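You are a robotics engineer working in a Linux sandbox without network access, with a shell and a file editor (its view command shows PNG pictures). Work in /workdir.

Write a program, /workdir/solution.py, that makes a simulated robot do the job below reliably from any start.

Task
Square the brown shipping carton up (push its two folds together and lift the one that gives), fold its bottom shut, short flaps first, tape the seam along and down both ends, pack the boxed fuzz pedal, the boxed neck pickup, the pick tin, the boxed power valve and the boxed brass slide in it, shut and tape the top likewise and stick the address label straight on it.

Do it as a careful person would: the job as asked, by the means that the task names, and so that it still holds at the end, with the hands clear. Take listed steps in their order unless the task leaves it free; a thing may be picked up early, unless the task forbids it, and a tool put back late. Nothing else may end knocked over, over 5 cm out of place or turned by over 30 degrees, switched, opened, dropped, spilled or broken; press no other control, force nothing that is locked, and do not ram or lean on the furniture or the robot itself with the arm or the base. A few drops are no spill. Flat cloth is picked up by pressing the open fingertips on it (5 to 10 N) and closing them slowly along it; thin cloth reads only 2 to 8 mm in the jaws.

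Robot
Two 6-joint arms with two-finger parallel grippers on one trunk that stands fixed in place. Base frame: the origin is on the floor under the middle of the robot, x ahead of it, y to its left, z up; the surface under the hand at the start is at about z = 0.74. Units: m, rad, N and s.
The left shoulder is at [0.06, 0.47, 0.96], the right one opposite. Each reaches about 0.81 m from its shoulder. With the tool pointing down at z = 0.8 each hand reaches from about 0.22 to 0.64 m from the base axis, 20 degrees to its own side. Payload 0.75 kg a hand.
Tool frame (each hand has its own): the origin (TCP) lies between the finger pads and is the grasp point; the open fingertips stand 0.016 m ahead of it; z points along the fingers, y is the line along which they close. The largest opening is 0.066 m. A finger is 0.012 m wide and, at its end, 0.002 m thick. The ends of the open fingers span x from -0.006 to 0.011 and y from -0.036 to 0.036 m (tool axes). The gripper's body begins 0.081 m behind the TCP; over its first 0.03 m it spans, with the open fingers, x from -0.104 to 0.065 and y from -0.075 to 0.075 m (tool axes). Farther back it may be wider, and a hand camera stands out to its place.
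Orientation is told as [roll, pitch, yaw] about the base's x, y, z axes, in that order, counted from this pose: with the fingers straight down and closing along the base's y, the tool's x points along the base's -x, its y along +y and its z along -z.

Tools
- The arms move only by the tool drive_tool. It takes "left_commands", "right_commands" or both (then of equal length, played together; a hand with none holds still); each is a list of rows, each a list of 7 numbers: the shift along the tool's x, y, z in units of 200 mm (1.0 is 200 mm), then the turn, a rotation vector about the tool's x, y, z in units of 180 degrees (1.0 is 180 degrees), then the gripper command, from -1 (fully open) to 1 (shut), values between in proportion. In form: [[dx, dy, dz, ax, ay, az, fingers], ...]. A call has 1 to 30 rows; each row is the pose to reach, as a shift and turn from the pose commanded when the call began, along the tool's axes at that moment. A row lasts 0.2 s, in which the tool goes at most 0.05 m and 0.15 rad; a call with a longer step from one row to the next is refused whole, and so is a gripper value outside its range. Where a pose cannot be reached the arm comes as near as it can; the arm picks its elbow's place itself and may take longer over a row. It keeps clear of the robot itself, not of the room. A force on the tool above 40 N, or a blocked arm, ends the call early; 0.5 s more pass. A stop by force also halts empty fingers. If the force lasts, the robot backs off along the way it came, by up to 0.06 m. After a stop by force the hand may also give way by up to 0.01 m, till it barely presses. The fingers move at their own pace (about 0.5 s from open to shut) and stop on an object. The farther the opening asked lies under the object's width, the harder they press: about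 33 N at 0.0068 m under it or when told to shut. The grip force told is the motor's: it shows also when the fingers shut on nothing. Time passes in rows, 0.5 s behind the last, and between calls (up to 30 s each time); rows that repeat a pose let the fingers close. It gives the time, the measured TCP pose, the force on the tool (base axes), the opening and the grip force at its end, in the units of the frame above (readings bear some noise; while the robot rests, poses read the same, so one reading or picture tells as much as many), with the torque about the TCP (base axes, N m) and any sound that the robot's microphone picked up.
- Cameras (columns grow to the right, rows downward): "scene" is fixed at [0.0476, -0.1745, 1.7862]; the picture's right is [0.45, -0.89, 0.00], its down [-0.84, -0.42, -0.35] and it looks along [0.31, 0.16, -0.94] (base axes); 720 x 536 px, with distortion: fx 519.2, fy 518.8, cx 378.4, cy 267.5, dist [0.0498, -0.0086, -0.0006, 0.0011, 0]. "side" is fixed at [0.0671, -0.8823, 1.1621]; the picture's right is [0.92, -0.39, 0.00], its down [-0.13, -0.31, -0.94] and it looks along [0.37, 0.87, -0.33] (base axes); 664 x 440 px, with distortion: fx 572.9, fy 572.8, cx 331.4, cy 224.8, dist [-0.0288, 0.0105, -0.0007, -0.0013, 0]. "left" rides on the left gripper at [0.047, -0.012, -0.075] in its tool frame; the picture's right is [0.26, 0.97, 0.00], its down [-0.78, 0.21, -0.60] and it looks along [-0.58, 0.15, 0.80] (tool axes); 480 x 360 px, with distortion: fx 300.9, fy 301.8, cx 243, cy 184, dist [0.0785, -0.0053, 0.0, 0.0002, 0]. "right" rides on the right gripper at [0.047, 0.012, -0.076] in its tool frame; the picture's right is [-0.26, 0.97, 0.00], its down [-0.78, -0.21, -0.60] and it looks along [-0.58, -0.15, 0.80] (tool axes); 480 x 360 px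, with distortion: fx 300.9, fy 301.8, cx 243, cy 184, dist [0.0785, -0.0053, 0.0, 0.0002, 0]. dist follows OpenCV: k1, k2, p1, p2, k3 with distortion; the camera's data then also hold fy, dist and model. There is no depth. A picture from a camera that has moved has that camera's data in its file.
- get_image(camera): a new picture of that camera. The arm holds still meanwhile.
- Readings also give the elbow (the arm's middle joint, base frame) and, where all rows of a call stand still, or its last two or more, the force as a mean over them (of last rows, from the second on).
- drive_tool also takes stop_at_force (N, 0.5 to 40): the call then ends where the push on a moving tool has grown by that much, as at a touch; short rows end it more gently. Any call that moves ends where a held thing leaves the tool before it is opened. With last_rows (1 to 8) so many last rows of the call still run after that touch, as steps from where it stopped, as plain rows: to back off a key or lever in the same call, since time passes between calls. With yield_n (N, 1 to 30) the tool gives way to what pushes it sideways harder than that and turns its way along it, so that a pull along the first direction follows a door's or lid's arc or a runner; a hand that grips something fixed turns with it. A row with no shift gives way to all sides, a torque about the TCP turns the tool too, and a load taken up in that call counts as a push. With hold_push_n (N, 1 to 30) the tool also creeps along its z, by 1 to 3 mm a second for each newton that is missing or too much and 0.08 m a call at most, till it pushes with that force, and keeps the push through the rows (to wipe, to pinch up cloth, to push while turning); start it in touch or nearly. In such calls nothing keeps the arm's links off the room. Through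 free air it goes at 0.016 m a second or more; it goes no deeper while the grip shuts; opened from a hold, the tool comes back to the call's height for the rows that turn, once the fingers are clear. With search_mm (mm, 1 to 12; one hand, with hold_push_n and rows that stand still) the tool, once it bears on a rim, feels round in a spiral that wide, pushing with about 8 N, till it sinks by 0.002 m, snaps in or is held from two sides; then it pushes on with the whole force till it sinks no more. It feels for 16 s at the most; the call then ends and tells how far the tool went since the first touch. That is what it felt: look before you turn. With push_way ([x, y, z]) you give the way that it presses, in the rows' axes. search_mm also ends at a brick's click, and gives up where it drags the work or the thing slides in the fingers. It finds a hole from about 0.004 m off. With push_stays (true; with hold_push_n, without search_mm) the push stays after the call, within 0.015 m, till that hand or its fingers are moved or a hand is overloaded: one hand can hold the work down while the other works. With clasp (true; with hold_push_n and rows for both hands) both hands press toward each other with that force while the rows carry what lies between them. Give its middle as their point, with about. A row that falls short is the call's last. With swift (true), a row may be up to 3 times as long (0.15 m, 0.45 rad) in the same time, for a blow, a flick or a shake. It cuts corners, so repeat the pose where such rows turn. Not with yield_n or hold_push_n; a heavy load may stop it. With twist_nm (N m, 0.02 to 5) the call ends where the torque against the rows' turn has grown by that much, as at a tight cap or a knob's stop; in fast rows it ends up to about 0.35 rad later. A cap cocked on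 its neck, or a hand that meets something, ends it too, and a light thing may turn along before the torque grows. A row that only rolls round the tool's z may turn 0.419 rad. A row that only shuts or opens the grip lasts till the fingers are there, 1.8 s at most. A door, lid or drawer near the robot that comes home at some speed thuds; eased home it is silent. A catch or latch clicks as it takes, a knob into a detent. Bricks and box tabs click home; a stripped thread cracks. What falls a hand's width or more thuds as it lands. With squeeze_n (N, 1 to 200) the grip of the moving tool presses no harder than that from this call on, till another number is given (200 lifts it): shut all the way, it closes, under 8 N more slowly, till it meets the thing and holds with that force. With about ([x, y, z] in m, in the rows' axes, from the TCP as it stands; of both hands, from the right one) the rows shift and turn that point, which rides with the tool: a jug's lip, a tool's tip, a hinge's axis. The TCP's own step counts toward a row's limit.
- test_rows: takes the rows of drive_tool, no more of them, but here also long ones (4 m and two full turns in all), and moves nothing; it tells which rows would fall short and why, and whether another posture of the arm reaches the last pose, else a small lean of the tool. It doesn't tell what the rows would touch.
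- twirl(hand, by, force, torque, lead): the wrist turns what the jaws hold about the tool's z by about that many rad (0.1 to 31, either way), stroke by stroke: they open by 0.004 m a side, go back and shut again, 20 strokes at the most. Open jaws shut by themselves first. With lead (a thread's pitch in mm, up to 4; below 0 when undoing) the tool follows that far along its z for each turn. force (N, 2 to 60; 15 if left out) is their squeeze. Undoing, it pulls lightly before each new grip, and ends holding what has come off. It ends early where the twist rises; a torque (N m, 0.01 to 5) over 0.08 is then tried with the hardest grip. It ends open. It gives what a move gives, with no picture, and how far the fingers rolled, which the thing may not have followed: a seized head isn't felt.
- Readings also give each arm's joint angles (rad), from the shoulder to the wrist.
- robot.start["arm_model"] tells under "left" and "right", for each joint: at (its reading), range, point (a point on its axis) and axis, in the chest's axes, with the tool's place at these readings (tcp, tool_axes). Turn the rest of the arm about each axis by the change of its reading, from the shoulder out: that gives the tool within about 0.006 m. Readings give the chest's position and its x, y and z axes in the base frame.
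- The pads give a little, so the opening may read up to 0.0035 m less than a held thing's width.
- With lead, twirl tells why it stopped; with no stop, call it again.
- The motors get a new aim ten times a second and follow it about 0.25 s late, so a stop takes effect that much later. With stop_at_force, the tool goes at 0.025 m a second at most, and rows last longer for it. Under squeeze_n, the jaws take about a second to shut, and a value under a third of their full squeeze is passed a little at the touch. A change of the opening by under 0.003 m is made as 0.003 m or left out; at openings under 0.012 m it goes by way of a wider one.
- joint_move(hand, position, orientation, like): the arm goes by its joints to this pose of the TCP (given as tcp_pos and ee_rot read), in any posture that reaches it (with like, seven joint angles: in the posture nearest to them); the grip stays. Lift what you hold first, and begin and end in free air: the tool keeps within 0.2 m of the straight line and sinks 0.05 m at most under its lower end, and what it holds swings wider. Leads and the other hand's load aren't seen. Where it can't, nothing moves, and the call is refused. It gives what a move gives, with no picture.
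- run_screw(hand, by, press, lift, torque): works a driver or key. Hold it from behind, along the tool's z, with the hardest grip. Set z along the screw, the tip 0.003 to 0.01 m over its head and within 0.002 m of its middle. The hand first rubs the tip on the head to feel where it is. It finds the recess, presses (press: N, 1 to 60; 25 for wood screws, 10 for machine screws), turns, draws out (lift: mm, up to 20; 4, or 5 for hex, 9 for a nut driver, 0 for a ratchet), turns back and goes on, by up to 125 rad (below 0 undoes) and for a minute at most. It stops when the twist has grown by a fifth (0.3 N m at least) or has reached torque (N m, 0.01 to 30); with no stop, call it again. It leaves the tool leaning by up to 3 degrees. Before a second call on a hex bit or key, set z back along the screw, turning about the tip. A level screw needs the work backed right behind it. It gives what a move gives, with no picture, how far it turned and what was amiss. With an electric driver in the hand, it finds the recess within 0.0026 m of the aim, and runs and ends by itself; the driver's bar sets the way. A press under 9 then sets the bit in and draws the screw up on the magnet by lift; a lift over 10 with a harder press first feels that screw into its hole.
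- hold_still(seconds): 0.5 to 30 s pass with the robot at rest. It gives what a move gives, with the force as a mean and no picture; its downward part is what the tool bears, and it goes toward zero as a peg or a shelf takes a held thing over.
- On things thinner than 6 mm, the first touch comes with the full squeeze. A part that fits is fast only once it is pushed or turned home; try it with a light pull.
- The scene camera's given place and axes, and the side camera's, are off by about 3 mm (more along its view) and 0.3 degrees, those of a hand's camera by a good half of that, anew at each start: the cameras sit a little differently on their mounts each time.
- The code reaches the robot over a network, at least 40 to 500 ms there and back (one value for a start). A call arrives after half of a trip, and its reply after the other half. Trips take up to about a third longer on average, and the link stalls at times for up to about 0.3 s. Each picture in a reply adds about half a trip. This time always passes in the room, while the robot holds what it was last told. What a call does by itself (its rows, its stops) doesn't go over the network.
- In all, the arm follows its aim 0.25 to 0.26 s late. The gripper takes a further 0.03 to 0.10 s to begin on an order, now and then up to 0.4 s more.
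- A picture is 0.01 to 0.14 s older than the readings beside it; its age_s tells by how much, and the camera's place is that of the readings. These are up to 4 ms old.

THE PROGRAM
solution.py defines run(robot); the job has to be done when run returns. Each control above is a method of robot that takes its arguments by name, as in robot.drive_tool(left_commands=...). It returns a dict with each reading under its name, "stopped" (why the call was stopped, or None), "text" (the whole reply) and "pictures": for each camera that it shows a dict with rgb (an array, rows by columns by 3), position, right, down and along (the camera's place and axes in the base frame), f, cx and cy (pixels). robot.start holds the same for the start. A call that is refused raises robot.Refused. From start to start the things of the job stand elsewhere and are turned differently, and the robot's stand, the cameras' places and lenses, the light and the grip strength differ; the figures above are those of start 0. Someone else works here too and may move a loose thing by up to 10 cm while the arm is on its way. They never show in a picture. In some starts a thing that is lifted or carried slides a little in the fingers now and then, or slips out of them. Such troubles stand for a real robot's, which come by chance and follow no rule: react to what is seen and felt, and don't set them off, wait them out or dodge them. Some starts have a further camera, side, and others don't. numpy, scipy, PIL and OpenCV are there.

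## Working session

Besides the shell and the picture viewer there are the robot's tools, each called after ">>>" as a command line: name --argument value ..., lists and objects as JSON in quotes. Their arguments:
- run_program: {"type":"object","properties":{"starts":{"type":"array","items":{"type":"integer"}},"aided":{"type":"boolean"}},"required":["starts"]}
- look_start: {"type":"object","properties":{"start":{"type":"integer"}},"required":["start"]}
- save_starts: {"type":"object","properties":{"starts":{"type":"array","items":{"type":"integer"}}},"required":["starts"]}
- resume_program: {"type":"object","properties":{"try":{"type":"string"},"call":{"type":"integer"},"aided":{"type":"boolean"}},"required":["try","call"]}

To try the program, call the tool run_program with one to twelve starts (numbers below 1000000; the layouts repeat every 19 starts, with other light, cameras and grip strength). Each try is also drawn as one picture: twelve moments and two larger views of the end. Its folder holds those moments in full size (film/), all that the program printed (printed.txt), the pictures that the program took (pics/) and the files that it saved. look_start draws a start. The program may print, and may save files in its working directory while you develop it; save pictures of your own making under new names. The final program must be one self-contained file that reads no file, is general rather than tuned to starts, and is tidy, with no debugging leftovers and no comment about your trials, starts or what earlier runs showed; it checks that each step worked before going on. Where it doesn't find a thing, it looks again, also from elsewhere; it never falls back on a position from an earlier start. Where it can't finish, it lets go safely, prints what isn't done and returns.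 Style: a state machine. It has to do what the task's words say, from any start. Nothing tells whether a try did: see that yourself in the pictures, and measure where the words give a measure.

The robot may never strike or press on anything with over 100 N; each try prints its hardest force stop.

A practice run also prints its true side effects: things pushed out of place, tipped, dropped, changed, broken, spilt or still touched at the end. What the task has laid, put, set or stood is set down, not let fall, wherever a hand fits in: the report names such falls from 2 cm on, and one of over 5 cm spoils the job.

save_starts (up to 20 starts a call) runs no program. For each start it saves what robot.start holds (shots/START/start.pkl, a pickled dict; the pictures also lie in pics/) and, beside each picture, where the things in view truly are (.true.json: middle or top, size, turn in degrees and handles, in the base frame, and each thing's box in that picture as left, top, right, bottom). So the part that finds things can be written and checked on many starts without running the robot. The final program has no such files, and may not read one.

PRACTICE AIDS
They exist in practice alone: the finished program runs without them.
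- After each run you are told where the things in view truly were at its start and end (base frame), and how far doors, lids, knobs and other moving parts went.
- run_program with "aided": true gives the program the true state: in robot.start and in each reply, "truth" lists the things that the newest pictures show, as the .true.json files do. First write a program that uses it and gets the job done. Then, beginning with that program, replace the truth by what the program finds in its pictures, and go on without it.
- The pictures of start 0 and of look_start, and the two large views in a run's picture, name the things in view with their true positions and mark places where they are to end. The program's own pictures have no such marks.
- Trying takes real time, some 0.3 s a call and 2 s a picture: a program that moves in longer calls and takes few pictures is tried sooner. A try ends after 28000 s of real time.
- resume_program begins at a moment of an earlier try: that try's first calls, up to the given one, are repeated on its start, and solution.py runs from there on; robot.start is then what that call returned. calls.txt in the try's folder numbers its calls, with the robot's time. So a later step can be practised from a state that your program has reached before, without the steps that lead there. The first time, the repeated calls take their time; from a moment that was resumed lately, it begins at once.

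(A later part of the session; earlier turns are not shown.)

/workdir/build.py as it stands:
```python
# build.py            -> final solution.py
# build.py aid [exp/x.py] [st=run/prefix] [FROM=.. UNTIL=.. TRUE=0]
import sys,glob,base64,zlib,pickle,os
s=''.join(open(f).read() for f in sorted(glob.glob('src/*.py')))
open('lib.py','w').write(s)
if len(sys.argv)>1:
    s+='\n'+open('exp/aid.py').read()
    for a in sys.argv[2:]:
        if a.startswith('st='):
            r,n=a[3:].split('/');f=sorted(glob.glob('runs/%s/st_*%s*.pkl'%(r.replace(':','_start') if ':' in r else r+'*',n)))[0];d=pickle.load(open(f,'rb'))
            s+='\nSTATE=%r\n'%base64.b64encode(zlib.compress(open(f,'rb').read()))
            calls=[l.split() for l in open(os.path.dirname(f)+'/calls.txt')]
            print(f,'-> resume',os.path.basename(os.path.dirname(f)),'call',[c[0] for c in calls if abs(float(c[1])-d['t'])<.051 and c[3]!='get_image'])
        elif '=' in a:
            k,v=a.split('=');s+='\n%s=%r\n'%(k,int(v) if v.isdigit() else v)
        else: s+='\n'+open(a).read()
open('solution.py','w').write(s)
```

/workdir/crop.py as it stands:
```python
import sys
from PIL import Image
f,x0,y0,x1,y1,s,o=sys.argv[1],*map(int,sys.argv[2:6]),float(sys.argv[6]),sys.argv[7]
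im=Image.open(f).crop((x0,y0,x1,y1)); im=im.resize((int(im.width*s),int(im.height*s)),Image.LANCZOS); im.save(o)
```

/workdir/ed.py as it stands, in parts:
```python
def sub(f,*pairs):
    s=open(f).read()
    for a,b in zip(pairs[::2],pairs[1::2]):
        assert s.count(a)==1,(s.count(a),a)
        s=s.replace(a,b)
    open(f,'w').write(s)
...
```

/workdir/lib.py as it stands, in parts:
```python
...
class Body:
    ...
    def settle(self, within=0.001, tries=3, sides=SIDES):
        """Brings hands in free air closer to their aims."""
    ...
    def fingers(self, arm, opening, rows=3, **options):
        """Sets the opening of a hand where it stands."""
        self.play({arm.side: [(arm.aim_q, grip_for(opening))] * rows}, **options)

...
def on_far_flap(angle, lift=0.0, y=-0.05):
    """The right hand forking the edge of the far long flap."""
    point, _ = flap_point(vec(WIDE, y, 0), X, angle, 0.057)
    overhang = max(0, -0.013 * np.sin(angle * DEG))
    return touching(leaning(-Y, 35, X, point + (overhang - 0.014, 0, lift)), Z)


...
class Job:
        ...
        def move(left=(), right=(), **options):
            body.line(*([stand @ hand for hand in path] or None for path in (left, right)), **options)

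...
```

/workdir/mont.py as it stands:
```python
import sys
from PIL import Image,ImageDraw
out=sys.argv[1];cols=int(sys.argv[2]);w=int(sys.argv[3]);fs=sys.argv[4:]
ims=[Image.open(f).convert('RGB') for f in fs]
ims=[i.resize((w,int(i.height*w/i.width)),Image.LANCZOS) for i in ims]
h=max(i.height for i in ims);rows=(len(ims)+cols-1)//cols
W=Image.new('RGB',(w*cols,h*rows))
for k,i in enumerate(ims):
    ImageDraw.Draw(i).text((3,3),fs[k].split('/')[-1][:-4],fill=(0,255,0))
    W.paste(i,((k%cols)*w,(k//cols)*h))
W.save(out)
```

```bash
cd /workdir && cat src/h_job.py
```

```text
# ---------------------------------------------------------------- the job

LOOK_ROUND = [(0.34, -0.69, 2.46, 0.05, 1.23, -0.14), (-0.04, -0.39, 2.25, 0.02, 1.01, -1.54),
              (0.36, 0.27, 1.58, 0.19, 1.40, -1.08), (0.69, 0.16, 1.85, -0.58, 0.58, -0.18),
              (0.64, 0.21, 1.73, 0.55, 0.67, 0.37), (0.79, 0.23, 1.62, -0.13, 0.88, 0.36),
              (1.15, -0.07, 2.02, -0.27, 1.49, 1.00), (1.09, -0.05, 1.94, -0.29, 1.02, 2.39),
              (0.93, -0.33, 2.17, -0.02, 1.04, 1.65)]
TAPING_YAW = 65 * DEG
# Where each of the goods goes in the carton: across, along, and on which other one.
PACKING = {"pickup": (-0.026, 0.040, None), "slide": (-0.024, -0.050, None), "pedal": (0.031, 0.025, None),
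           "valve": (-0.028, 0.040, "pickup"), "tin": (0.028, 0.025, "pedal")}


def down(**forces):
    return {side: -Z * force for side, force in forces.items()}


class Job:
    """The state machine: each state does one step and returns the next state."""

    def __init__(self, robot):
        self.body = Body(robot)
        self.left, self.right = self.body.left, self.body.right
        self.sight = Sight(self.body)
        self.end = "bottom"
        self.to_pack = list(PACKING)
        self.tray = self.spot = self.packing_spot = self.carton = self.gun = None

    def watch(self):
        """Brings both hands up to where their cameras look at the work spot from either side."""
        x, y = self.spot
        self.body.swing(*(leaning(sign * Y, 10, sign * X, (x - 0.06, y + sign * 0.33, 1.05)) for sign in (1, -1)))

    def standing(self):
        self.watch()
        self.carton = self.sight.standing(self.carton)
        return self.carton

    # ------------------------------------------------------------ erecting

    def survey(self):
        body = self.body
        body.swing(*(leaning(Y, 0, Y, (0.27, sign * 0.58, 1.06)) for sign in (1, -1)),
                   openings=dict(left=OPENING, right=OPENING))
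        views = [body.look("scene")]
        for angles in LOOK_ROUND:
            body.swing(vec(*angles), vec(*angles))
            views += [body.look(side) for side in SIDES]
        self.agreed = calibrate(body, views)
        self.tray, self.gun = self.sight.tray(views), self.sight.gun(None)
        x, y = self.tray[:2, 3]
        self.spot = vec(max(0.38, x - 0.06), np.clip(0, y - 0.375, y - 0.255))
        self.packing_spot = vec(max(0.335, x - 0.11), min(0.06, y - 0.23))
        return self.centre

    def centre(self):
        """Slides the flat carton to the middle between the tray and the tape gun."""
        body = self.body
        self.watch()
        flat = self.carton = self.sight.flat(self.carton)
        x, y = self.tray[:2, 3]
        goal = flat_frame(max(0.325, x - 0.09), y - 0.305, TABLE, 0)
        miss = inv(goal) @ flat
        if abs(miss[0, 3]) < 0.015 and abs(miss[1, 3]) < 0.005 and abs(yaw_of(miss)) < 3 * DEG:
            return self.square

        def on_top(carton, lift=0.0):
            return [leaning(sign * Y, 24, Y, apply(carton, (0, sign * 0.115, 0.009 + lift))) for sign in (1, -1)]

        body.swing(*on_top(flat, 0.09), openings=dict(left=0, right=0))
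        body.both(on_top(flat, 0.02), free=True)
        body.both(on_top(flat), speed=0.05, rows=4, pushes=down(left=4, right=4))
        body.both(*(on_top(blend(flat, goal, t)) for t in (0.25, 0.5, 0.75, 1)), speed=0.08,
                  pushes=down(left=4, right=4))
        body.both(on_top(goal, 0.02), on_top(goal, 0.09), free=True)
        self.carton = goal
        return self.centre

    def square(self):
        """Pushes the folds together, lifts the right one, and leans the tube over so that it stays square."""
        body = self.body
        flat = self.carton @ frame((np.clip(self.gun[0, 3] - 0.042 - self.carton[0, 3], -0.035, 0), 0, 0))
        along, fork = flat[:3, 1], 0.026

        def hands(y_left, z_left, y_right, z_right, opening=0.0, lean=22):
            return flat @ at_fold(y_left, z_left, lean), flat @ at_fold(y_right, z_right, -15, opening)

        def apart(by, z):
            return hands(FLAT + by, z, -FLAT - by, z)

        body.swing(*apart(0.01, 0.12), openings=dict(left=0, right=0))
        body.both(apart(0.01, 0.06), free=True)
        body.both(apart(0.01, 0.012), speed=0.1, free=True)
        body.both(apart(0.01, -0.003), speed=0.03)
        low, high = self.left.tip[2] - TABLE + 0.0025, self.right.tip[2] - TABLE + 0.0078
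        body.both(hands(FLAT + 0.01, low + 0.004, -FLAT - 0.01, high + 0.012), speed=0.05, free=True)
        body.both(hands(FLAT + 0.008, low + 0.003, -FLAT - 0.007, high + 0.008, fork), speed=0.05, free=True,
                  openings=dict(right=fork))
        body.both(hands(FLAT + 0.007, low, -FLAT - 0.006, high, fork), speed=0.02, free=True)
        body.settle(0.0007)
        fork = self.right.opening
        body.both(hands(FLAT - 0.002, low, -FLAT + 0.006, high, fork), speed=0.02)
        y_left = apply(inv(flat), self.left.tip)[1]
        y_right = apply(inv(flat) @ self.right.pose, (0, -fork / 2, TIP))[1]
        for angle, force in ((2, 8), (4, 15), (7, 17), (11, 17), (16, 14), (23, 11), (32, 8), (45, 6),
                             (60, 5), (75, 4), (90, 4)):
            cos, sin = np.cos(angle * DEG), np.sin(angle * DEG)
            inward, downward = unit(vec(0.2 + 0.14 * cos, 0.14 * sin)) * force
            body.both(hands(y_left - 0.12 * (1 - cos), low + np.interp(angle, (7, 32), (0, 0.004)),
                            y_right + 0.02 * (1 - cos), high + 0.14 * sin - 0.005,
                            fork, np.interp(angle, (55, 88), (22, 43))), speed=0.08, rows=3,
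                      pushes=dict(left=-along * inward, right=along * inward - Z * downward))
        top = flat @ at_fold(y_right + 0.02, high + 0.139, 4, fork)
        body.line(right=top, rows=5, pushes=dict(right=along - Z * 7))
        body.line(left=[shifted(self.left.aim, along * 0.02 + Z * 0.03), shifted(self.left.aim, along * 0.09 + Z * 0.2)],
                  free=True)

        def over(angle):
            hand = turned(top, flat[:3, 0] * (angle - 88) * DEG / 2, apply(top, Z * TIP))
            return shifted(hand, 0.14 * (along * (np.cos(88 * DEG) - np.cos(angle * DEG)) + Z * (np.sin(angle * DEG) - 1)))

        body.line(right=[over(94), over(100)], speed=0.06, pushes=dict(right=along * 2 - Z * 3))
        body.line(right=[over(angle) for angle in range(106, 137, 6)], speed=0.06, pushes=dict(right=along * 2 - Z * 3))
        body.line(right=[shifted(self.right.pose, Z * 0.03 - along * 0.02),
                         shifted(self.right.pose, Z * 0.09 - along * 0.1)], speed=0.05)
        self.carton = self.carton @ frame((0, y_left - 0.12 - LONG - BOARD, 0))
        return self.stand_up

    def tip_over(self, core, outline, point, opening, roll, turn, spot):
        """Clasps the carton by its ends, gives it a quarter turn about its seam and sets it down at a spot."""
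        body = self.body
        goal = flat_frame(*spot, TABLE, 0)

        def hands(pose, out=0.0, lift=0.0):
            return [shifted(pose @ hand, Z * lift) for hand in prongs(point, roll, out)]

        def tipped(share):
            pose = blend(core, goal, share) @ frame(axes=rot(Y * turn * DEG * share))
            return shifted(pose, Z * (TABLE - apply(pose, outline)[:, 2].min()))

        def squeeze(pose, force):
            return dict(left=-pose[:3, 1] * force, right=pose[:3, 1] * force)

        body.swing(*(arm.posture(hand, -1) for arm, hand in zip((self.left, self.right), hands(core, 0.09, 0.2))),
                   openings=dict(left=opening, right=opening))
        body.both(hands(core, 0.045, 0.1), free=True)
        body.both(hands(core, 0.022), free=True)
        body.settle()
        body.both(hands(core), speed=0.03, pushes=squeeze(core, 2))
        body.both(hands(core), rows=3, pushes=squeeze(core, 6))
        body.both(*(hands(tipped(share), lift=0.015) for share in np.linspace(0, 1, 7)), pushes=squeeze(goal, 6))
        body.both(hands(tipped(1), lift=-0.002), speed=0.04, pushes=squeeze(goal, 6))
        body.both(hands(tipped(1), 0.02), speed=0.05, free=True)
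        body.both(hands(tipped(1), 0.04, 0.03), hands(tipped(1), 0.09, 0.18), free=True)

    def stand_up(self):
        """Stands the squared tube on its top flaps."""
        self.watch()
        lying, slant = self.sight.lying(self.carton)
        core = lying @ frame((0, -0.1 / np.tan(slant), WIDE + BOARD))
        outline = [(x * (DEEP + FLAP), 0, z * (WIDE + BOARD)) for x in (1, -1) for z in (1, -1)]
        self.tip_over(core, outline, vec(0, 0, 0.036), OPENING, -45, 90, self.spot)
        self.carton = flat_frame(*self.spot, RIMS["bottom"], 0)
        return self.fold

    def lay_down(self):
        """Lays the carton on its side, the taped bottom toward the robot."""
        core = self.standing() @ frame((0, 0, -DEEP))
        outline = [(x * (WIDE + BOARD), 0, z) for x in (1, -1) for z in (DEEP + BOARD, -DEEP - FLAP)]
        self.tip_over(core, outline, vec(0.039, 0, 0), OPENING, 45, -90, self.spot)
        self.carton = flat_frame(*self.spot, TABLE, 0)
        return self.set_upright

    def set_upright(self):
        self.watch()
        core = self.sight.lying(self.carton)[0] @ frame((0, 0, WIDE + BOARD))
        outline = [(x, 0, z * (WIDE + BOARD)) for x in (-DEEP - BOARD, DEEP + FLAP) for z in (1, -1)]
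        self.tip_over(core, outline, vec(0.033, 0, 0.047), 0.044, 60, -90, self.packing_spot)
        self.end, self.carton = "top", flat_frame(*self.packing_spot, RIMS["top"], 0)
        return self.spread

    # ------------------------------------------------------------ closing

    def fold(self):
        """Folds the short flaps in, then the near long flap and the far one over them."""
        body, stand = self.body, self.standing()
        across, along = stand[:3, 0], stand[:3, 1]
        near, far = self.sight.long_flaps
        most = 120 if self.end == "bottom" else 105

        def move(left=(), right=(), **options):
            body.line(*([stand @ hand for hand in path] or None for path in (left, right)), **options)

        def short_flaps(angle, radius, lift=0.0):
            return [stand @ on_short_flap(sign, angle, radius, lift) for sign in (1, -1)]

        body.swing(*(shifted(hand, Z * 0.05) for hand in short_flaps(0, 0.055, 0.08)), openings=dict(left=0, right=0))
        body.both(short_flaps(0, 0.055, 0.03), free=True)
        body.settle()
        body.both(*(short_flaps(angle, 0.055 - angle / 8000) for angle in np.linspace(0, most, 9)), speed=0.08,
                  pushes=down(left=3, right=3))
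        move([on_short_flap(1, 90, 0.045, 0.002), on_short_flap(1, 55, 0.05, 0.02)],
             [on_short_flap(-1, most - 12, 0.042)], speed=0.12, pushes=down(right=3))

        aside = max(0, FLAP * np.sin(-near * DEG) - 0.007)
        move([shifted(on_short_flap(1, 55, 0.05, 0.02), Y * 0.06), shifted(straddling(0, 0.05, 0, aside), Y * 0.07),
              straddling(0, 0.045 - aside / 6, 0, aside)], openings=dict(left=0.03), free=True)
        body.settle(sides=["left"])
        if aside:
            move([straddling(0, 0.048)], speed=0.06)
        move([straddling(0, -0.007)], speed=0.06, pushes=down(left=4))
        move([straddling(12, -0.007), straddling(25, -0.007)], speed=0.08, openings=dict(left=[0.02, 0.014]),
             pushes=down(left=4))
        move([straddling(27, -0.006)], rows=5, openings=dict(left=0), pushes=down(left=4), squeeze_n=20)
        move([straddling(40, -0.006), straddling(52, -0.006)], speed=0.08, pushes=down(left=4))

        move(right=[on_short_flap(-1, 90, 0.042, 0.01), shifted(on_short_flap(-1, 90, 0.042, 0.07), -Y * 0.03),
                    on_near_flap(48, 0.05, -0.1), on_near_flap(48, 0.035)], openings=dict(right=0.028), free=True)
        body.settle(sides=["right"])
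        move(right=[on_near_flap(48, 0.003)], speed=0.05)
        move(right=[on_near_flap(50)], rows=4, openings=dict(right=0.014), pushes=down(right=4))
        move([straddling(50, -0.006, aside=0.006)], rows=4, openings=dict(left=0.02))
        move([straddling(50, -0.006, 0.09, 0.003)], speed=0.06)
        move(right=[on_near_flap(angle) for angle in (60, 70, 80, 92)], speed=0.06, pushes=down(right=8))

        holding = touching(leaning(Y, 25, Y, (-0.035, 0.045, 0)), Z)
        body.line(left=[shifted(self.left.aim, Z * 0.04), stand @ shifted(holding, Z * 0.04)], openings=dict(left=0),
                  free=True)
        body.settle(sides=["left"])
        move([holding], speed=0.06, pushes=down(left=8))
        body.line(right=[shifted(self.right.aim, Z * 0.09), stand @ on_far_flap(far - 8, 0.04),
                         stand @ on_far_flap(far - 8, 0.03)], openings=dict(right=0.028), free=True)
        body.settle(sides=["right"])
        move(right=[on_far_flap(far - 8)], speed=0.06)
        for angles, push in ((np.linspace(far, 30, 4), -across * 4), ((45, 60), -across * 3 - Z * 4), ((75, 90), -Z * 7)):
            move(right=[on_far_flap(angle) for angle in angles], speed=0.06, pushes=dict(right=push))
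        move([shifted(holding, by) for by in ((-0.01, 0, 0.03), (-0.03, 0, 0.06), (0, 0.1, 0.1))],
             [on_far_flap(60, 0.003), on_far_flap(40, 0.02), on_far_flap(40, 0.06, -0.14)], speed=0.1, free=True)
        return self.turn_to_tape

    def turn(self, yaw):
        """Turns the standing carton by two of its edges."""
        body, stand = self.body, self.standing()
        goal = flat_frame(*self.spot, RIMS[self.end], yaw)
        body.swing(*at_corners(stand, 0.025, 0.07), openings=dict(left=0.04, right=0.04))
        body.both(at_corners(stand, 0.025), free=True)
        body.settle()
        body.both(at_corners(stand, -0.001), speed=0.05)
        body.both(*(at_corners(blend(stand, goal, share), -0.001) for share in np.linspace(0, 1, 9)[1:]), speed=0.12)
        body.both(at_corners(goal, 0.02), at_corners(goal, 0.02, 0.09), free=True)
        self.carton = goal

    def turn_to_tape(self):
        self.turn(TAPING_YAW)
        return self.tape

    def turn_back(self):
        self.turn(0)
        return self.lay_down

    def take_gun(self):
        body = self.body
        self.gun = self.sight.gun(self.gun)
        grip = self.gun @ GUN_GRIP
        body.swing(right=[shifted(grip, Z * 0.2), shifted(grip, Z * 0.08)], openings=dict(right=0.04))
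        body.settle(sides=["right"])
        body.line(right=grip, speed=0.08, free=True)
        body.settle(sides=["right"])
        body.fingers(self.right, 0, rows=5, squeeze_n=200)
        self.right.carry(4.0, apply(inv(GUN_GRIP), (0.02, 0, 0)), apply(inv(GUN_GRIP), ROLLER))
        body.line(right=[shifted(grip, by) for by in ((0.003, 0, 0.01), (0.025, 0, 0.04), (0.025, 0, 0.3))], speed=0.12,
                  holding=True)

    def return_gun(self):
        body, grip = self.body, self.gun @ GUN_GRIP
        body.swing(right=shifted(grip, (0.025, 0, 0.3)))
        body.line(right=[shifted(grip, (0.025, 0, 0.04)), shifted(grip, (0.003, 0, 0.015))], speed=0.12, holding=True)
        self.right.carry()
        body.line(right=grip, speed=0.04, rows=5)
        body.fingers(self.right, 0.04, rows=4)
        body.line(right=shifted(grip, Z * 0.2), speed=0.1, free=True)

    def tape(self):
        """Holds the flaps shut and runs the gun up the far end, along the seam and down the near end."""
        body, stand = self.body, self.standing()
        along = stand[:3, 1]
        end, top = LONG + 0.0015 + ROLLER_RADIUS, 0.0015 + ROLLER_RADIUS
        astride = stand @ touching(leaning(Y, 42, X, (0, 0.075, 0)), Z)
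        beside = stand @ touching(leaning(X, 38, Y, (0.057, 0.02, 0)), Z)
        body.swing(left=[shifted(astride, Z * 0.14 + along * 0.03), shifted(astride, Z * 0.07)],
                   openings=dict(left=OPENING))
        body.settle(sides=["left"])
        body.line(left=[shifted(astride, Z * 0.04), astride], speed=0.06, openings=dict(left=[OPENING, 0.04]),
                  pushes=down(left=8))
        self.take_gun()

        def roll(*places, push=Z * 0, speed=0.05, **options):
            body.line(right=[stand @ taping(*place) for place in places], pushes=dict(right=stand[:3, :3] @ push),
                      holding=True, speed=speed, **options)

        def lay(place, normal, way):
            """Presses the next stretch of tape on, harder and farther on till it is heard to come off the roll."""
            self.stretches += 1
            for force, on in ((4.5, 0), (5.5, 0.008), (7, 0.014), (8, -0.01), (10, 0.01)):
                if body.sounds.count("rip") >= self.stretches:
                    return
                roll(np.add(place, np.r_[way[1:] * on, 0, 0]), push=way * 1.5 - normal * force, rows=3)
            if body.sounds.count("rip") < self.stretches:
                raise Trouble("the tape does not take")

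        ready = shifted(stand @ taping(-0.14, 0.06 + RIMS["bottom"] - RIMS[self.end], 88), -stand[:3, 0] * 0.1)
        body.swing(right=self.right.posture(ready, -1))
        roll((-0.14, 0.02, 88), (-0.135, -0.045, 88), speed=0.12)
        body.sounds, self.stretches = [], 0
        for z in (-0.045, -0.015):
            lay((-end, z, 88, 0), -Y, Z)
        roll((-end - 0.004, 0, 88), (-end, top + 0.004, 86), (-0.1, top + 0.005, 85))
        for y in (-0.089, -0.059, -0.03, 0):
            lay((y, top, 75 - 100 * y, 0), Z, Y)
        body.line(left=shifted(astride, Z * 0.03 + along * 0.02), speed=0.06)
        body.swing(left=[shifted(astride, Z * 0.07 + along * 0.06 + stand[:3, 0] * 0.1),
                         shifted(beside, Z * 0.04 + stand[:3, 0] * 0.03)])
        body.line(left=shifted(beside, Z * 0.015), free=True)
        body.settle(sides=["left"])
        body.line(left=beside, speed=0.05, pushes=down(left=10))
        for y in (0.03, 0.059, 0.089):
            lay((y, top, 75 - 300 * y, 0), Z, Y)
        roll((0.1, top + 0.005, 42), (end + 0.002, top, 36), (end + 0.006, -0.008, 33, 8))
        for z in (-0.015, -0.043):
            lay((end, z, 33, 8), Y, -Z)
        roll((0.14, -0.035, 35, 8), (0.15, 0.03, 45), (0.15, 0.1, 55), speed=0.1)
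        body.line(left=[shifted(beside, Z * 0.04), shifted(beside, Z * 0.12 + stand[:3, 0] * 0.18)], free=True)
        roll((0.15, 0.1 + RIMS["bottom"] - RIMS[self.end], 55), speed=0.1)
        self.return_gun()
        return self.turn_back if self.end == "bottom" else self.label

    # ------------------------------------------------------------ packing

    def spread(self):
        """Bends the long top flaps outward, so that a hand fits in."""
        body, stand = self.body, self.standing()

        def flaps(angle, lift=0.0):
            return [stand @ inside_long_flap(sign, angle, lift) for sign in (1, -1)]

        body.swing(*(shifted(hand, Z * 0.06) for hand in flaps(0, 0.02)), openings=dict(left=0, right=0))
        body.both(flaps(0, 0.02), free=True)
        body.settle()
        body.both(*(flaps(-angle) for angle in np.linspace(0, 80, 7)), speed=0.08, pushes=down(left=3, right=3))
        body.both(flaps(-55), flaps(-30, 0.005), [shifted(hand, Z * 0.08) for hand in flaps(-20, 0.01)], speed=0.1,
                  free=True)
        return self.pack

    def pack(self):
        """Takes the next of the goods from the tray and sets it down in the carton."""
        body, arm, stand = self.body, self.left, self.standing()
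        name = self.to_pack[0]
        length, width, height = GOODS[name]
        x, y, under = PACKING[name]
        floor = TABLE + 0.006 + (GOODS[under][2] if under else 0)
        place = stand @ frame((x, y, floor + height - RIMS["top"]))
        grip = leaning(-np.sign(y) * Y, (abs(y) - 0.025) / 0.11 / DEG, np.sign(y) * X, (0, 0, -0.014))
        good = self.sight.good(name, self.tray)
        hands = [good @ flat_frame(0, 0, 0, yaw * DEG) @ grip for yaw in (90, -90)]
        postures = [arm.posture(hand) for hand in hands]
        hand = hands[int(np.argmax([-9 if q is None else min(arm.slack(q), 0.3) - 0.05 * abs(q[5]) for q in postures]))]
        if hand[0, 3] < 0.28 and abs(hand[0, 1]) > 0.7:
            hand = turned(hand, Y * 8 * DEG, apply(hand, Z * TIP))
        wide = min(OPENING, width + 0.018)
        body.swing(left=[shifted(hand, Z * 0.11), shifted(hand, Z * 0.05)], openings=dict(left=wide))
        body.settle(sides=["left"])
        body.line(left=hand, speed=0.08, free=True)
        body.settle(sides=["left"])
        body.fingers(arm, 0, rows=6, squeeze_n=12)
        body.line(left=shifted(hand, Z * 0.08), holding=True)
        tilt = np.sign(x) * (0 if under else 9) * DEG
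        hand = shifted(place @ frame(axes=rot(-Y * tilt)) @ grip, Z * (0.003 + abs(tilt) * width / 2))
        above = place @ shifted(turned(grip, -X * 8 * DEG, Z * 0), (-x / 2, 0, RIMS["top"] + FLAP + 0.015 - floor))
        body.swing(left=[shifted(above, Y * 0.2), above])
        body.line(left=shifted(hand, Z * 0.05), holding=True, free=True)
        body.line(left=hand, speed=0.06, holding=True)
        body.fingers(arm, min(OPENING, width + 0.009), rows=4)
        body.line(left=[shifted(hand, Z * 0.05), above], speed=0.1)
        self.to_pack.pop(0)
        return self.pack if self.to_pack else self.fold

    # ------------------------------------------------------------ labelling

    def label(self):
        return None
```

```bash
cd /workdir && ls runs/063_start6 runs/063_start6/film; awk '$1>480' runs/063_start6/log.txt | cut -c1-200 | head -80
```

```text
runs/063_start6:
calls.txt
film
film.png
log.txt
pics
printed.txt
see_01181_lying.pkl
see_01481_standing.pkl
see_02094_standing.pkl
see_02291_standing.pkl
see_02372_gun.pkl
see_03168_standing.pkl
see_03367_standing.pkl
see_03670_lying.pkl
see_03972_standing.pkl
see_04164_good_pickup.pkl
see_04164_standing.pkl
see_04388_good_slide.pkl
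see_04388_standing.pkl
see_04672_good_pedal.pkl
see_04672_standing.pkl
see_04914_good_valve.pkl
see_04914_standing.pkl
see_05140_good_tin.pkl
see_05140_standing.pkl
see_05377_standing.pkl
see_06038_standing.pkl
see_06244_standing.pkl
see_06328_gun.pkl
solution.py
st_00754_square.pkl
st_01147_stand_up.pkl
st_01398_fold.pkl
st_02040_turn_to_tape.pkl
st_02233_tape.pkl
st_03117_turn_back.pkl
st_03323_lay_down.pkl
st_03618_set_upright.pkl
st_03913_spread.pkl
st_04108_pack.pkl
st_04367_pack.pkl
st_04619_pack.pkl
st_04891_pack.pkl
st_05120_pack.pkl
st_05354_fold.pkl
st_05980_turn_to_tape.pkl
st_06183_tape.pkl

runs/063_start6/film:
00_0s.png
01_51s.png
02_87s.png
03_132s.png
04_200s.png
05_271s.png
06_387s.png
07_439s.png
08_491s.png
09_538s.png
10_604s.png
11_664s.png
== square 75.4
== stand_up 114.7
  lying [0.321 0.051] -4 backW=102 leftW=78 off [-0.003  0.032] 0.742 0
== fold 139.8
  standing [0.375 0.003] 1 leftW=89 rightW=89 off [-0.005  0.003] 0.861 90
== turn_to_tape 204.0
  standing [ 0.371 -0.001] -3 frontB=53 leftB=89 leftW=87 rightB=88 rightW=87 off [-0.004 -0.004] 0.861 90
== tape 223.3
  standing [ 0.378 -0.002] 66 backB=44 backW=93 frontB=53 leftB=89 leftW=87 off [-0.002  0.001] 0.861 90
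  gun [0.351, -0.215, 0.769] -1.0 0
== turn_back 311.7
  standing [ 0.379 -0.001] 67 backB=90 backW=93 frontB=90 leftB=90 leftW=87 off [ 0.001 -0.001] 0.861 90
== lay_down 332.3
  standing [ 0.377 -0.001] 6 frontB=90 leftB=90 leftW=87 rightB=90 rightW=87 off [-0.003 -0.001] 0.861 90
== set_upright 361.8
  lying [0.375 0.006] 1 leftB=90 leftW=87 rightB=90 rightW=87 off [-0.005  0.006] 0.742 0
== spread 391.3
  standing [0.33  0.061] 0 backT=1 frontT=1 leftW=87 off [-0.005  0.001] 0.792 90
== pack 410.8
  standing [0.328 0.059] -1 backT=-33 frontT=-37 leftW=87 off [-0.002 -0.003] 0.792 90
== pack 436.7
  standing [0.32  0.055] -4 backT=-33 frontT=-36 leftW=87 off [-0.008 -0.004] 0.792 90
== pack 461.9
  standing [0.314 0.052] -7 backT=-33 frontT=-36 leftW=87 off [-0.006 -0.003] 0.792 90
== pack 489.1
  standing [0.32  0.053] -8 backT=-33 frontT=-36 leftW=87 off [0.006 0.001] 0.792 90
== pack 512.0
  standing [0.318 0.053] -8 backT=-33 frontT=-36 leftW=87 off [-0.002 -0.   ] 0.792 90
== fold 535.4
  standing [0.322 0.052] -8 backT=-33 frontT=-36 leftW=87 off [ 0.004 -0.   ] 0.792 90
== turn_to_tape 598.0
  standing [0.331 0.06 ] -9 backT=53 backW=93 frontT=4 leftT=87 leftW=87 rightT=89 off [0.008 0.009] 0.792 90
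== tape 618.3
  standing [ 0.377 -0.001] 62 backT=52 backW=93 frontT=3 leftT=87 rightT=89 off [-0.002  0.002] 0.792 90
  gun [0.355, -0.214, 0.769] 0.0 0
TROUBLE the tape does not take [('tape', 962), ('lay', 955)]
  @ 374  backT=90 backW=93 frontB=90 frontT=3 leftT=90 leftW=87 rightB=90 rightT=90 rightW=87 | [0.412, 0.063, 0.792] -28.0 90
```

```bash
cd /workdir && grep -n "fold:" runs/063_start6/log.txt | awk '$3>575 && $3<600' | cut -c1-220 | head -30; echo; grep -n "fold:" runs/063_start6/log.txt | awk '$3>180 && $3<205' | cut -c1-220 | head -30; sed -n 1,400p runs/063_start6/log.txt | awk '/fold:/ && $2>575' | head -30
```

```text
65: 66  181.2 fold:868 | [0.315 0.079 0.933] F[ 6. -4. -0.] g0.0196  
66: 67  183.4 fold:869 | [0.368 0.133 0.976] F[-6.  2. -0.] g0.0198  
67: 68  185.0 fold:870 | [ 0.366 -0.053  0.926] F[-0.  1. 12.] g0.0143  
68: 69  189.2 fold:873 | [0.34  0.057 0.969] F[ 5. -5.  1.] g0.0000  
69: 70  190.1 fold:875 | [0.339 0.056 0.97 ] F[ 4. -5.  0.] g0.0000  
70: 71  191.0 fold:875 | [0.338 0.058 0.969] F[ 4. -6.  0.] g0.0000  
71: 72  192.5 fold:876 | [0.34  0.061 0.929] F[-1.  4. 15.] g0.0000  
72: 73  194.5 fold:877 | [ 0.444 -0.055  1.011] F[-6. -4. -2.] g0.0281  
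73: 74  195.3 fold:879 | [ 0.444 -0.052  1.013] F[ 2.  2. -2.] g0.0281  
74: 75  196.1 fold:879 | [ 0.442 -0.052  1.013] F[ 4.  4. -0.] g0.0281  
75: 76  197.5 fold:880 | [ 0.442 -0.052  0.984] F[1. 0. 2.] g0.0281  
76: 77  198.9 fold:882 | [ 0.411 -0.058  0.981] F[10.  4.  1.] g0.0292  
77: 78  200.2 fold:882 | [ 0.387 -0.056  0.965] F[ 5. -1.  6.] g0.0285  
78: 79  201.4 fold:882 | [ 0.373 -0.054  0.926] F[2. 0. 8.] g0.0283  
79: 80  204.0 fold:883 | [0.335 0.157 1.03 ] F[ 4. -3.  0.] g0.0000 | [ 0.398 -0.145  1.034] F[5. 3. 1.] g0.0281  
319  576.1 fold:869 | [0.334 0.181 0.905] F[-6.  3.  0.] g0.0200  
320  578.0 fold:870 | [ 0.311 -0.004  0.858] F[2. 3. 9.] g0.0150  
321  582.3 fold:873 | [0.295 0.111 0.899] F[ 4. -4. -1.] g0.0005  
322  583.1 fold:875 | [0.294 0.111 0.899] F[ 3. -4. -1.] g0.0005  
323  583.9 fold:875 | [0.293 0.112 0.899] F[ 0. -1. -2.] g0.0005  
324  584.7 fold:875 | [0.293 0.11  0.901] F[-1.  0. -3.] g0.0005  
325  586.1 fold:876 | [0.292 0.114 0.861] F[-4.  8. 18.] g0.0005  
326  588.6 fold:877 | [ 0.417 -0.021  0.925] F[-4. -4. -0.] g0.0278  
327  589.5 fold:879 | [ 0.418 -0.02   0.927] F[ 1. -1. -3.] g0.0278  
328  590.7 fold:880 | [ 0.424 -0.018  0.907] F[2. 0. 6.] g0.0283  
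329  592.7 fold:882 | [ 0.33  -0.002  0.913] F[2. 4. 0.] g0.0278  
330  593.9 fold:882 | [ 0.307 -0.004  0.882] F[-0. -0.  2.] g0.0278  
331  595.2 fold:882 | [ 0.307 -0.007  0.857] F[-3. -5. 14.] g0.0281  
332  598.0 fold:883 | [0.307 0.206 0.962] F[ 4. -4.  0.] g0.0005 | [ 0.319 -0.097  0.965] F[ 2.  4. -0.] g0.0278  
```

View /workdir/runs/063_start6/film.png

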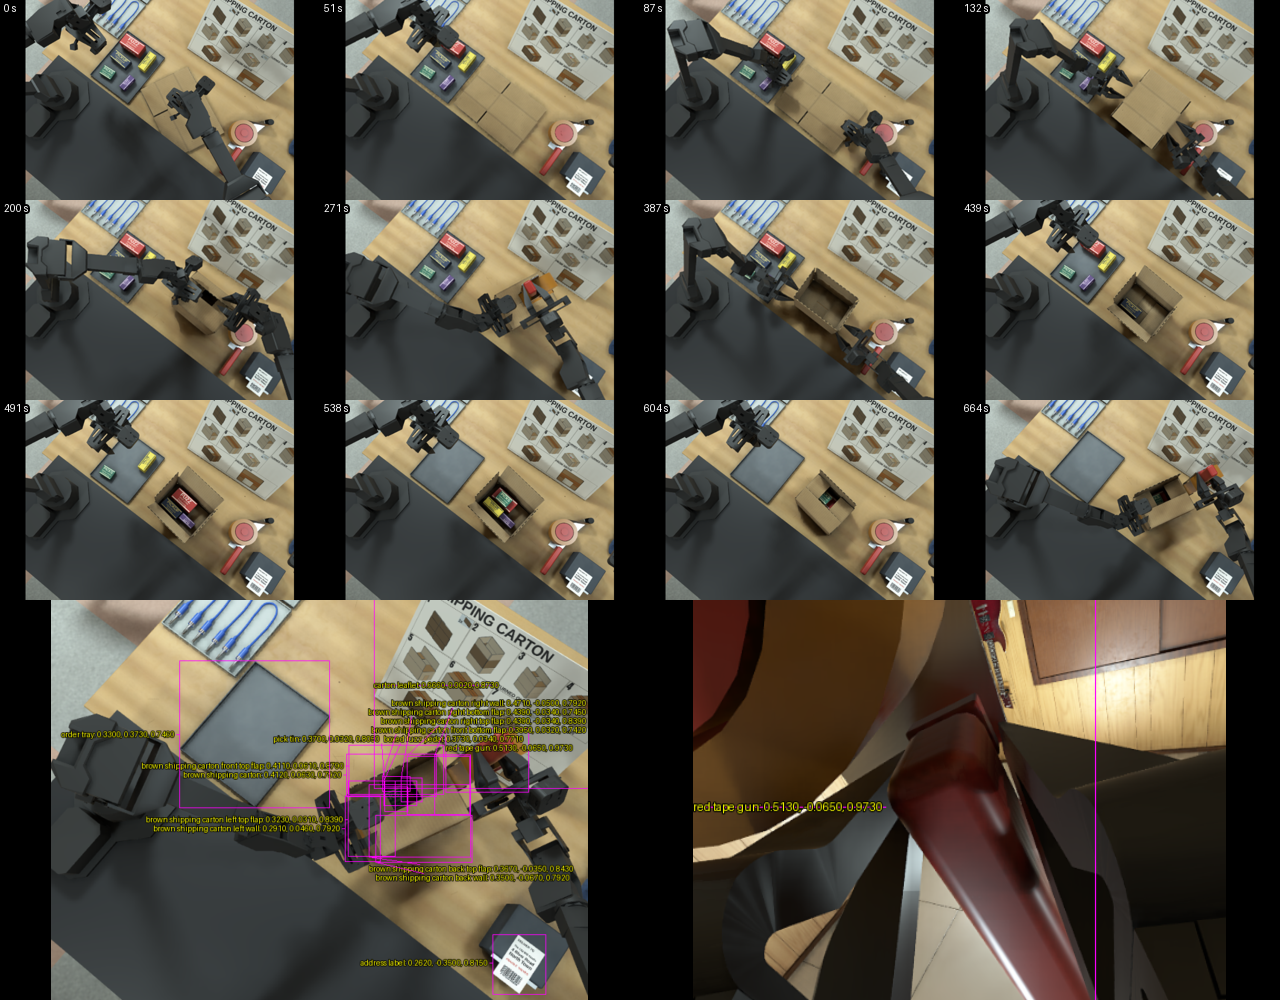

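```bash
cd /workdir && cat ed.py && python3 - <<'E'
from ed import *
sub(J,'''stand @ on_far_flap(far - 8, 0.03)], openings=dict(right=0.028), free=True)
        body.settle(sides=["right"])
        move(right=[on_far_flap(far - 8)], speed=0.06)
''','''stand @ on_far_flap(far - 8, 0.03)], openings=dict(right=0.05), free=True)
        body.settle(sides=["right"])
        move(right=[on_far_flap(far - 8)], speed=0.06)
        body.fingers(self.right, 0.028, rows=1)
''')
E
python3 dry.py 6 | tail -5; python3 build.py aid st=063:6/05354
```

```text
def sub(f,*pairs):
    s=open(f).read()
    for a,b in zip(pairs[::2],pairs[1::2]):
        assert s.count(a)==1,(s.count(a),a)
        s=s.replace(a,b)
    open(f,'w').write(s)
J='src/h_job.py';P='src/g_poses.py';B='src/b_arm.py';S='src/f_sight.py';AID='exp/aid.py'
start 6 [0.33  0.372] dry ok: 549 s, 237 calls
    square l-finger-tray -2@740; r-finger-gun 4@740
    set_upright r-rail-gun 4@795
740 body.both(apart(0.01, -0.003), speed=0.03)
795 body.both(hands(core), speed=0.03, pushes=squeeze(core, 2))
runs/063_start6/st_05354_fold.pkl -> resume 063_start6 call ['358']
```

>>> run_program --starts '[]'

```text
refused: 1 to 12 whole numbers below 1000000
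```

>>> resume_program --try "063_start6" --call 358 --aided true

```text
start 6: the program ran to its end; ended at 710 s after 103 calls; force stops 0; side effects: none; picture: runs/064_start6/film.png
truly, at the start (base frame, m): brown shipping carton middle [0.343, 0.119, 0.742], turned -116.0 degrees; boxed fuzz pedal middle [0.415, 0.407, 0.768], turned -88.0 degrees; brown shipping carton inside top [0.303, 0.139, 0.813], turned -116.0 degrees; boxed neck pickup middle [0.332, 0.412, 0.759], turned -93.0 degrees; pick tin middle [0.25, 0.422, 0.754], turned -85.0 degrees; boxed power valve middle [0.395, 0.309, 0.762], turned 1.0 degrees; boxed brass slide middle [0.265, 0.32, 0.759], turned -4.0 degrees; address label middle [0.262, -0.35, 0.815], turned -90.0 degrees; brown shipping carton back wall middle [0.282, -0.006, 0.751], turned to 178.0 degrees (shut 90.0, open 0.0); brown shipping carton back bottom flap middle [0.204, 0.031, 0.751], turned to 0.0 degrees (shut 90.0, open 0.0); brown shipping carton back top flap middle [0.359, -0.044, 0.751], turned to 0.0 degrees (shut 90.0, open 0.0); brown shipping carton left wall middle [0.356, 0.146, 0.748], turned to 2.0 degrees (shut 90.0, open 0.0); brown shipping carton front bottom flap middle [0.265, 0.157, 0.742], turned to 0.0 degrees (shut 90.0, open 0.0); brown shipping carton left bottom flap middle [0.282, 0.182, 0.748], turned to 0.0 degrees (shut 90.0, open 0.0); brown shipping carton front top flap middle [0.42, 0.081, 0.742], turned to 0.0 degrees (shut 90.0, open 0.0); brown shipping carton left top flap middle [0.43, 0.11, 0.748], turned to 0.0 degrees (shut 90.0, open 0.0)
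truly, at the end (base frame, m): brown shipping carton middle [0.41, 0.064, 0.792], turned -28.0 degrees; address label middle [0.262, -0.35, 0.815], turned -90.0 degrees; red tape gun middle [0.358, -0.215, 0.769], turned 0.0 degrees; label feeder middle [0.3, -0.35, 0.777], turned -90.0 degrees; brown shipping carton back top flap middle [0.365, -0.034, 0.843], turned to 90.3 degrees (shut 90.0, open 0.0); brown shipping carton back wall middle [0.348, -0.065, 0.792], turned to 92.7 degrees (shut 90.0, open 0.0); brown shipping carton front top flap middle [0.394, 0.032, 0.843], turned to 90.3 degrees (shut 90.0, open 0.0); brown shipping carton right top flap middle [0.437, -0.034, 0.839], turned to 90.0 degrees (shut 90.0, open 0.0); brown shipping carton left top flap middle [0.322, 0.032, 0.839], turned to 90.0 degrees (shut 90.0, open 0.0); brown shipping carton right wall middle [0.469, -0.049, 0.792], turned to 87.3 degrees (shut 90.0, open 0.0); order tray middle [0.33, 0.373, 0.746], turned -90.0 degrees; brown shipping carton left wall middle [0.29, 0.047, 0.792], turned to 87.3 degrees (shut 90.0, open 0.0); carton leaflet middle [0.666, 0.002, 0.873], turned -89.0 degrees; patch plug middle [0.448, 0.516, 0.75], turned -90.0 degrees; blue tour t-shirt middle [0.541, -0.487, 0.786], its own corners (two of the hem, then the upper outer ends) [[0.584, -0.388, 0.742], [0.565, -0.42, 0.741], [0.501, -0.39, 0.771], [0.515, -0.391, 0.744]], the middle of its top edge [0.52, -0.545, 0.819], 12% lying open; patch lead middle [0.547, 0.536, 0.747]
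truly, parts that move: brown shipping carton back wall turns from 90 (shut) to 0 (open) degrees: 178 at the start, 45 to 178 on the way, 92.7 at the end; brown shipping carton back bottom flap turns from 90 (shut) to 0 (open) degrees: 0 at the start, -0.6 to 90.3 on the way, 90 at the end; brown shipping carton back top flap turns from 90 (shut) to 0 (open) degrees: 0 at the start, -69.6 to 90.3 on the way, 90.3 at the end; brown shipping carton left wall turns from 90 (shut) to 0 (open) degrees: 2 at the start, 2 to 135 on the way, 87.3 at the end; brown shipping carton front bottom flap turns from 90 (shut) to 0 (open) degrees: 0 at the start, 0 to 90.3 on the way, 90 at the end; brown shipping carton left bottom flap turns from 90 (shut) to 0 (open) degrees: 0 at the start, 0 to 113.4 on the way, 89.7 at the end; brown shipping carton front top flap turns from 90 (shut) to 0 (open) degrees: 0 at the start, -76.1 to 90.3 on the way, 90.3 at the end; brown shipping carton left top flap turns from 90 (shut) to 0 (open) degrees: 0 at the start, 0 to 99 on the way, 90 at the end
== fold 535.4
  standing [0.322 0.052] -8 backT=-33 frontT=-36 leftW=87 off [ 0.004 -0.   ] 0.792 90
== turn_to_tape 600.2
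  standing [0.326 0.062] -8 backT=53 frontT=44 leftB=90 leftT=88 leftW=87 off [0.003 0.01 ] 0.792 90
== tape 620.5
  standing [0.376 0.   ] 62 backT=52 backW=93 frontT=44 leftT=88 off [-0.001  0.004] 0.792 90
  gun [0.355, -0.214, 0.769] 0.0 0
== label 710.3
```

```bash
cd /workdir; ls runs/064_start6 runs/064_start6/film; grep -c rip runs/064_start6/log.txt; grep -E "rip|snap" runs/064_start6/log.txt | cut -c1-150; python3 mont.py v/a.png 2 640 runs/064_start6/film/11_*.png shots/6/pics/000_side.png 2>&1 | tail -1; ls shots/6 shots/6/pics
```

```text
runs/064_start6:
calls.txt
film
film.png
log.txt
pics
printed.txt
see_05377_standing.pkl
see_06062_standing.pkl
see_06265_standing.pkl
see_06349_gun.pkl
solution.py
st_05354_fold.pkl
st_06002_turn_to_tape.pkl
st_06205_tape.pkl
st_07103_label.pkl

runs/064_start6/film:
00_72s.png
01_95s.png
02_124s.png
03_155s.png
04_195s.png
05_246s.png
06_291s.png
07_367s.png
08_455s.png
09_538s.png
10_627s.png
11_710s.png
11
 76  660.1 lay:954 | [ 0.502 -0.056  0.974] F[ 9.  0. -6.] g0.0223 rip 
 77  661.5 lay:954 | [ 0.5   -0.054  1.001] F[ 4. -2. -9.] g0.0225 rip 
 79  664.9 lay:954 | [ 0.461 -0.032  1.039] F[5. 3. 0.] g0.0219 rip 
 80  666.3 lay:954 | [ 0.425 -0.014  1.039] F[5. 3. 1.] g0.0219 rip 
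 81  667.8 lay:954 | [0.392 0.003 1.04 ] F[3. 3. 2.] g0.0219 rip 
 82  669.2 lay:954 | [0.356 0.021 1.039] F[3. 4. 1.] g0.0219 rip 
 90  681.6 lay:954 | [0.304 0.048 1.035] F[ 1. -3.  6.] g0.0219 rip 
 91  683.4 lay:954 | [0.255 0.073 1.026] F[ 0. -4.  5.] g0.0219 rip 
 92  685.2 lay:954 | [0.204 0.098 1.012] F[-1. -4.  4.] g0.0219 rip 
 94  689.2 lay:954 | [0.163 0.14  0.941] F[-4.  2. -2.] g0.0219 rip 
 95  690.5 lay:954 | [0.163 0.139 0.912] F[-4.  1. -2.] g0.0219 rip, snap, rip 
 96  693.3 tape:978 | [0.17  0.117 1.1  ] F[-1.  2. -8.] g0.0219 snap 
shots/6:
pics
start.pkl

shots/6/pics:
000_left.json
000_left.png
000_left.true.json
000_right.json
000_right.png
000_right.true.json
000_scene.json
000_scene.png
000_scene.true.json
000_side.json
000_side.png
000_side.true.json
```

```bash
cd /workdir && grep -E "rip|snap" runs/063_start6/log.txt | cut -c1-150; grep -i -E "snap" runs/062_start*/log.txt | cut -c1-170; python3 crop.py runs/064_start6/film/11_710s.png 300 150 720 536 2 v/b.png
```

```text
115  262.0 lay:953 | [ 0.505 -0.046  1.046] F[  4.  -3. -10.] g0.0225 rip 
116  263.2 lay:953 | [ 0.504 -0.046  1.069] F[ 4. -2. -9.] g0.0225 rip 
118  266.3 lay:953 | [ 0.465 -0.028  1.108] F[5. 2. 3.] g0.0219 rip 
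119  267.8 lay:953 | [ 0.428 -0.013  1.108] F[4. 3. 3.] g0.0219 rip 
120  269.2 lay:953 | [0.394 0.003 1.109] F[4. 3. 3.] g0.0219 rip 
121  270.6 lay:953 | [0.356 0.018 1.109] F[4. 4. 3.] g0.0219 rip 
128  282.3 lay:953 | [0.302 0.04  1.104] F[3. 4. 1.] g0.0219 rip 
129  284.2 lay:953 | [0.252 0.063 1.095] F[2. 0. 5.] g0.0219 rip 
130  286.0 lay:953 | [0.201 0.084 1.081] F[ 1. -4.  4.] g0.0219 rip 
133  291.3 lay:953 | [0.157 0.122 1.003] F[-5.  3. -1.] g0.0221 rip 
134  292.5 lay:953 | [0.158 0.122 0.982] F[-3.  3. -1.] g0.0221 rip 
135  295.4 tape:977 | [0.165 0.101 1.168] F[-1.  1. -6.] g0.0221 snap 
367  657.2 lay:953 | [ 0.503 -0.057  0.974] F[10.  1. -8.] g0.0225 rip 
```

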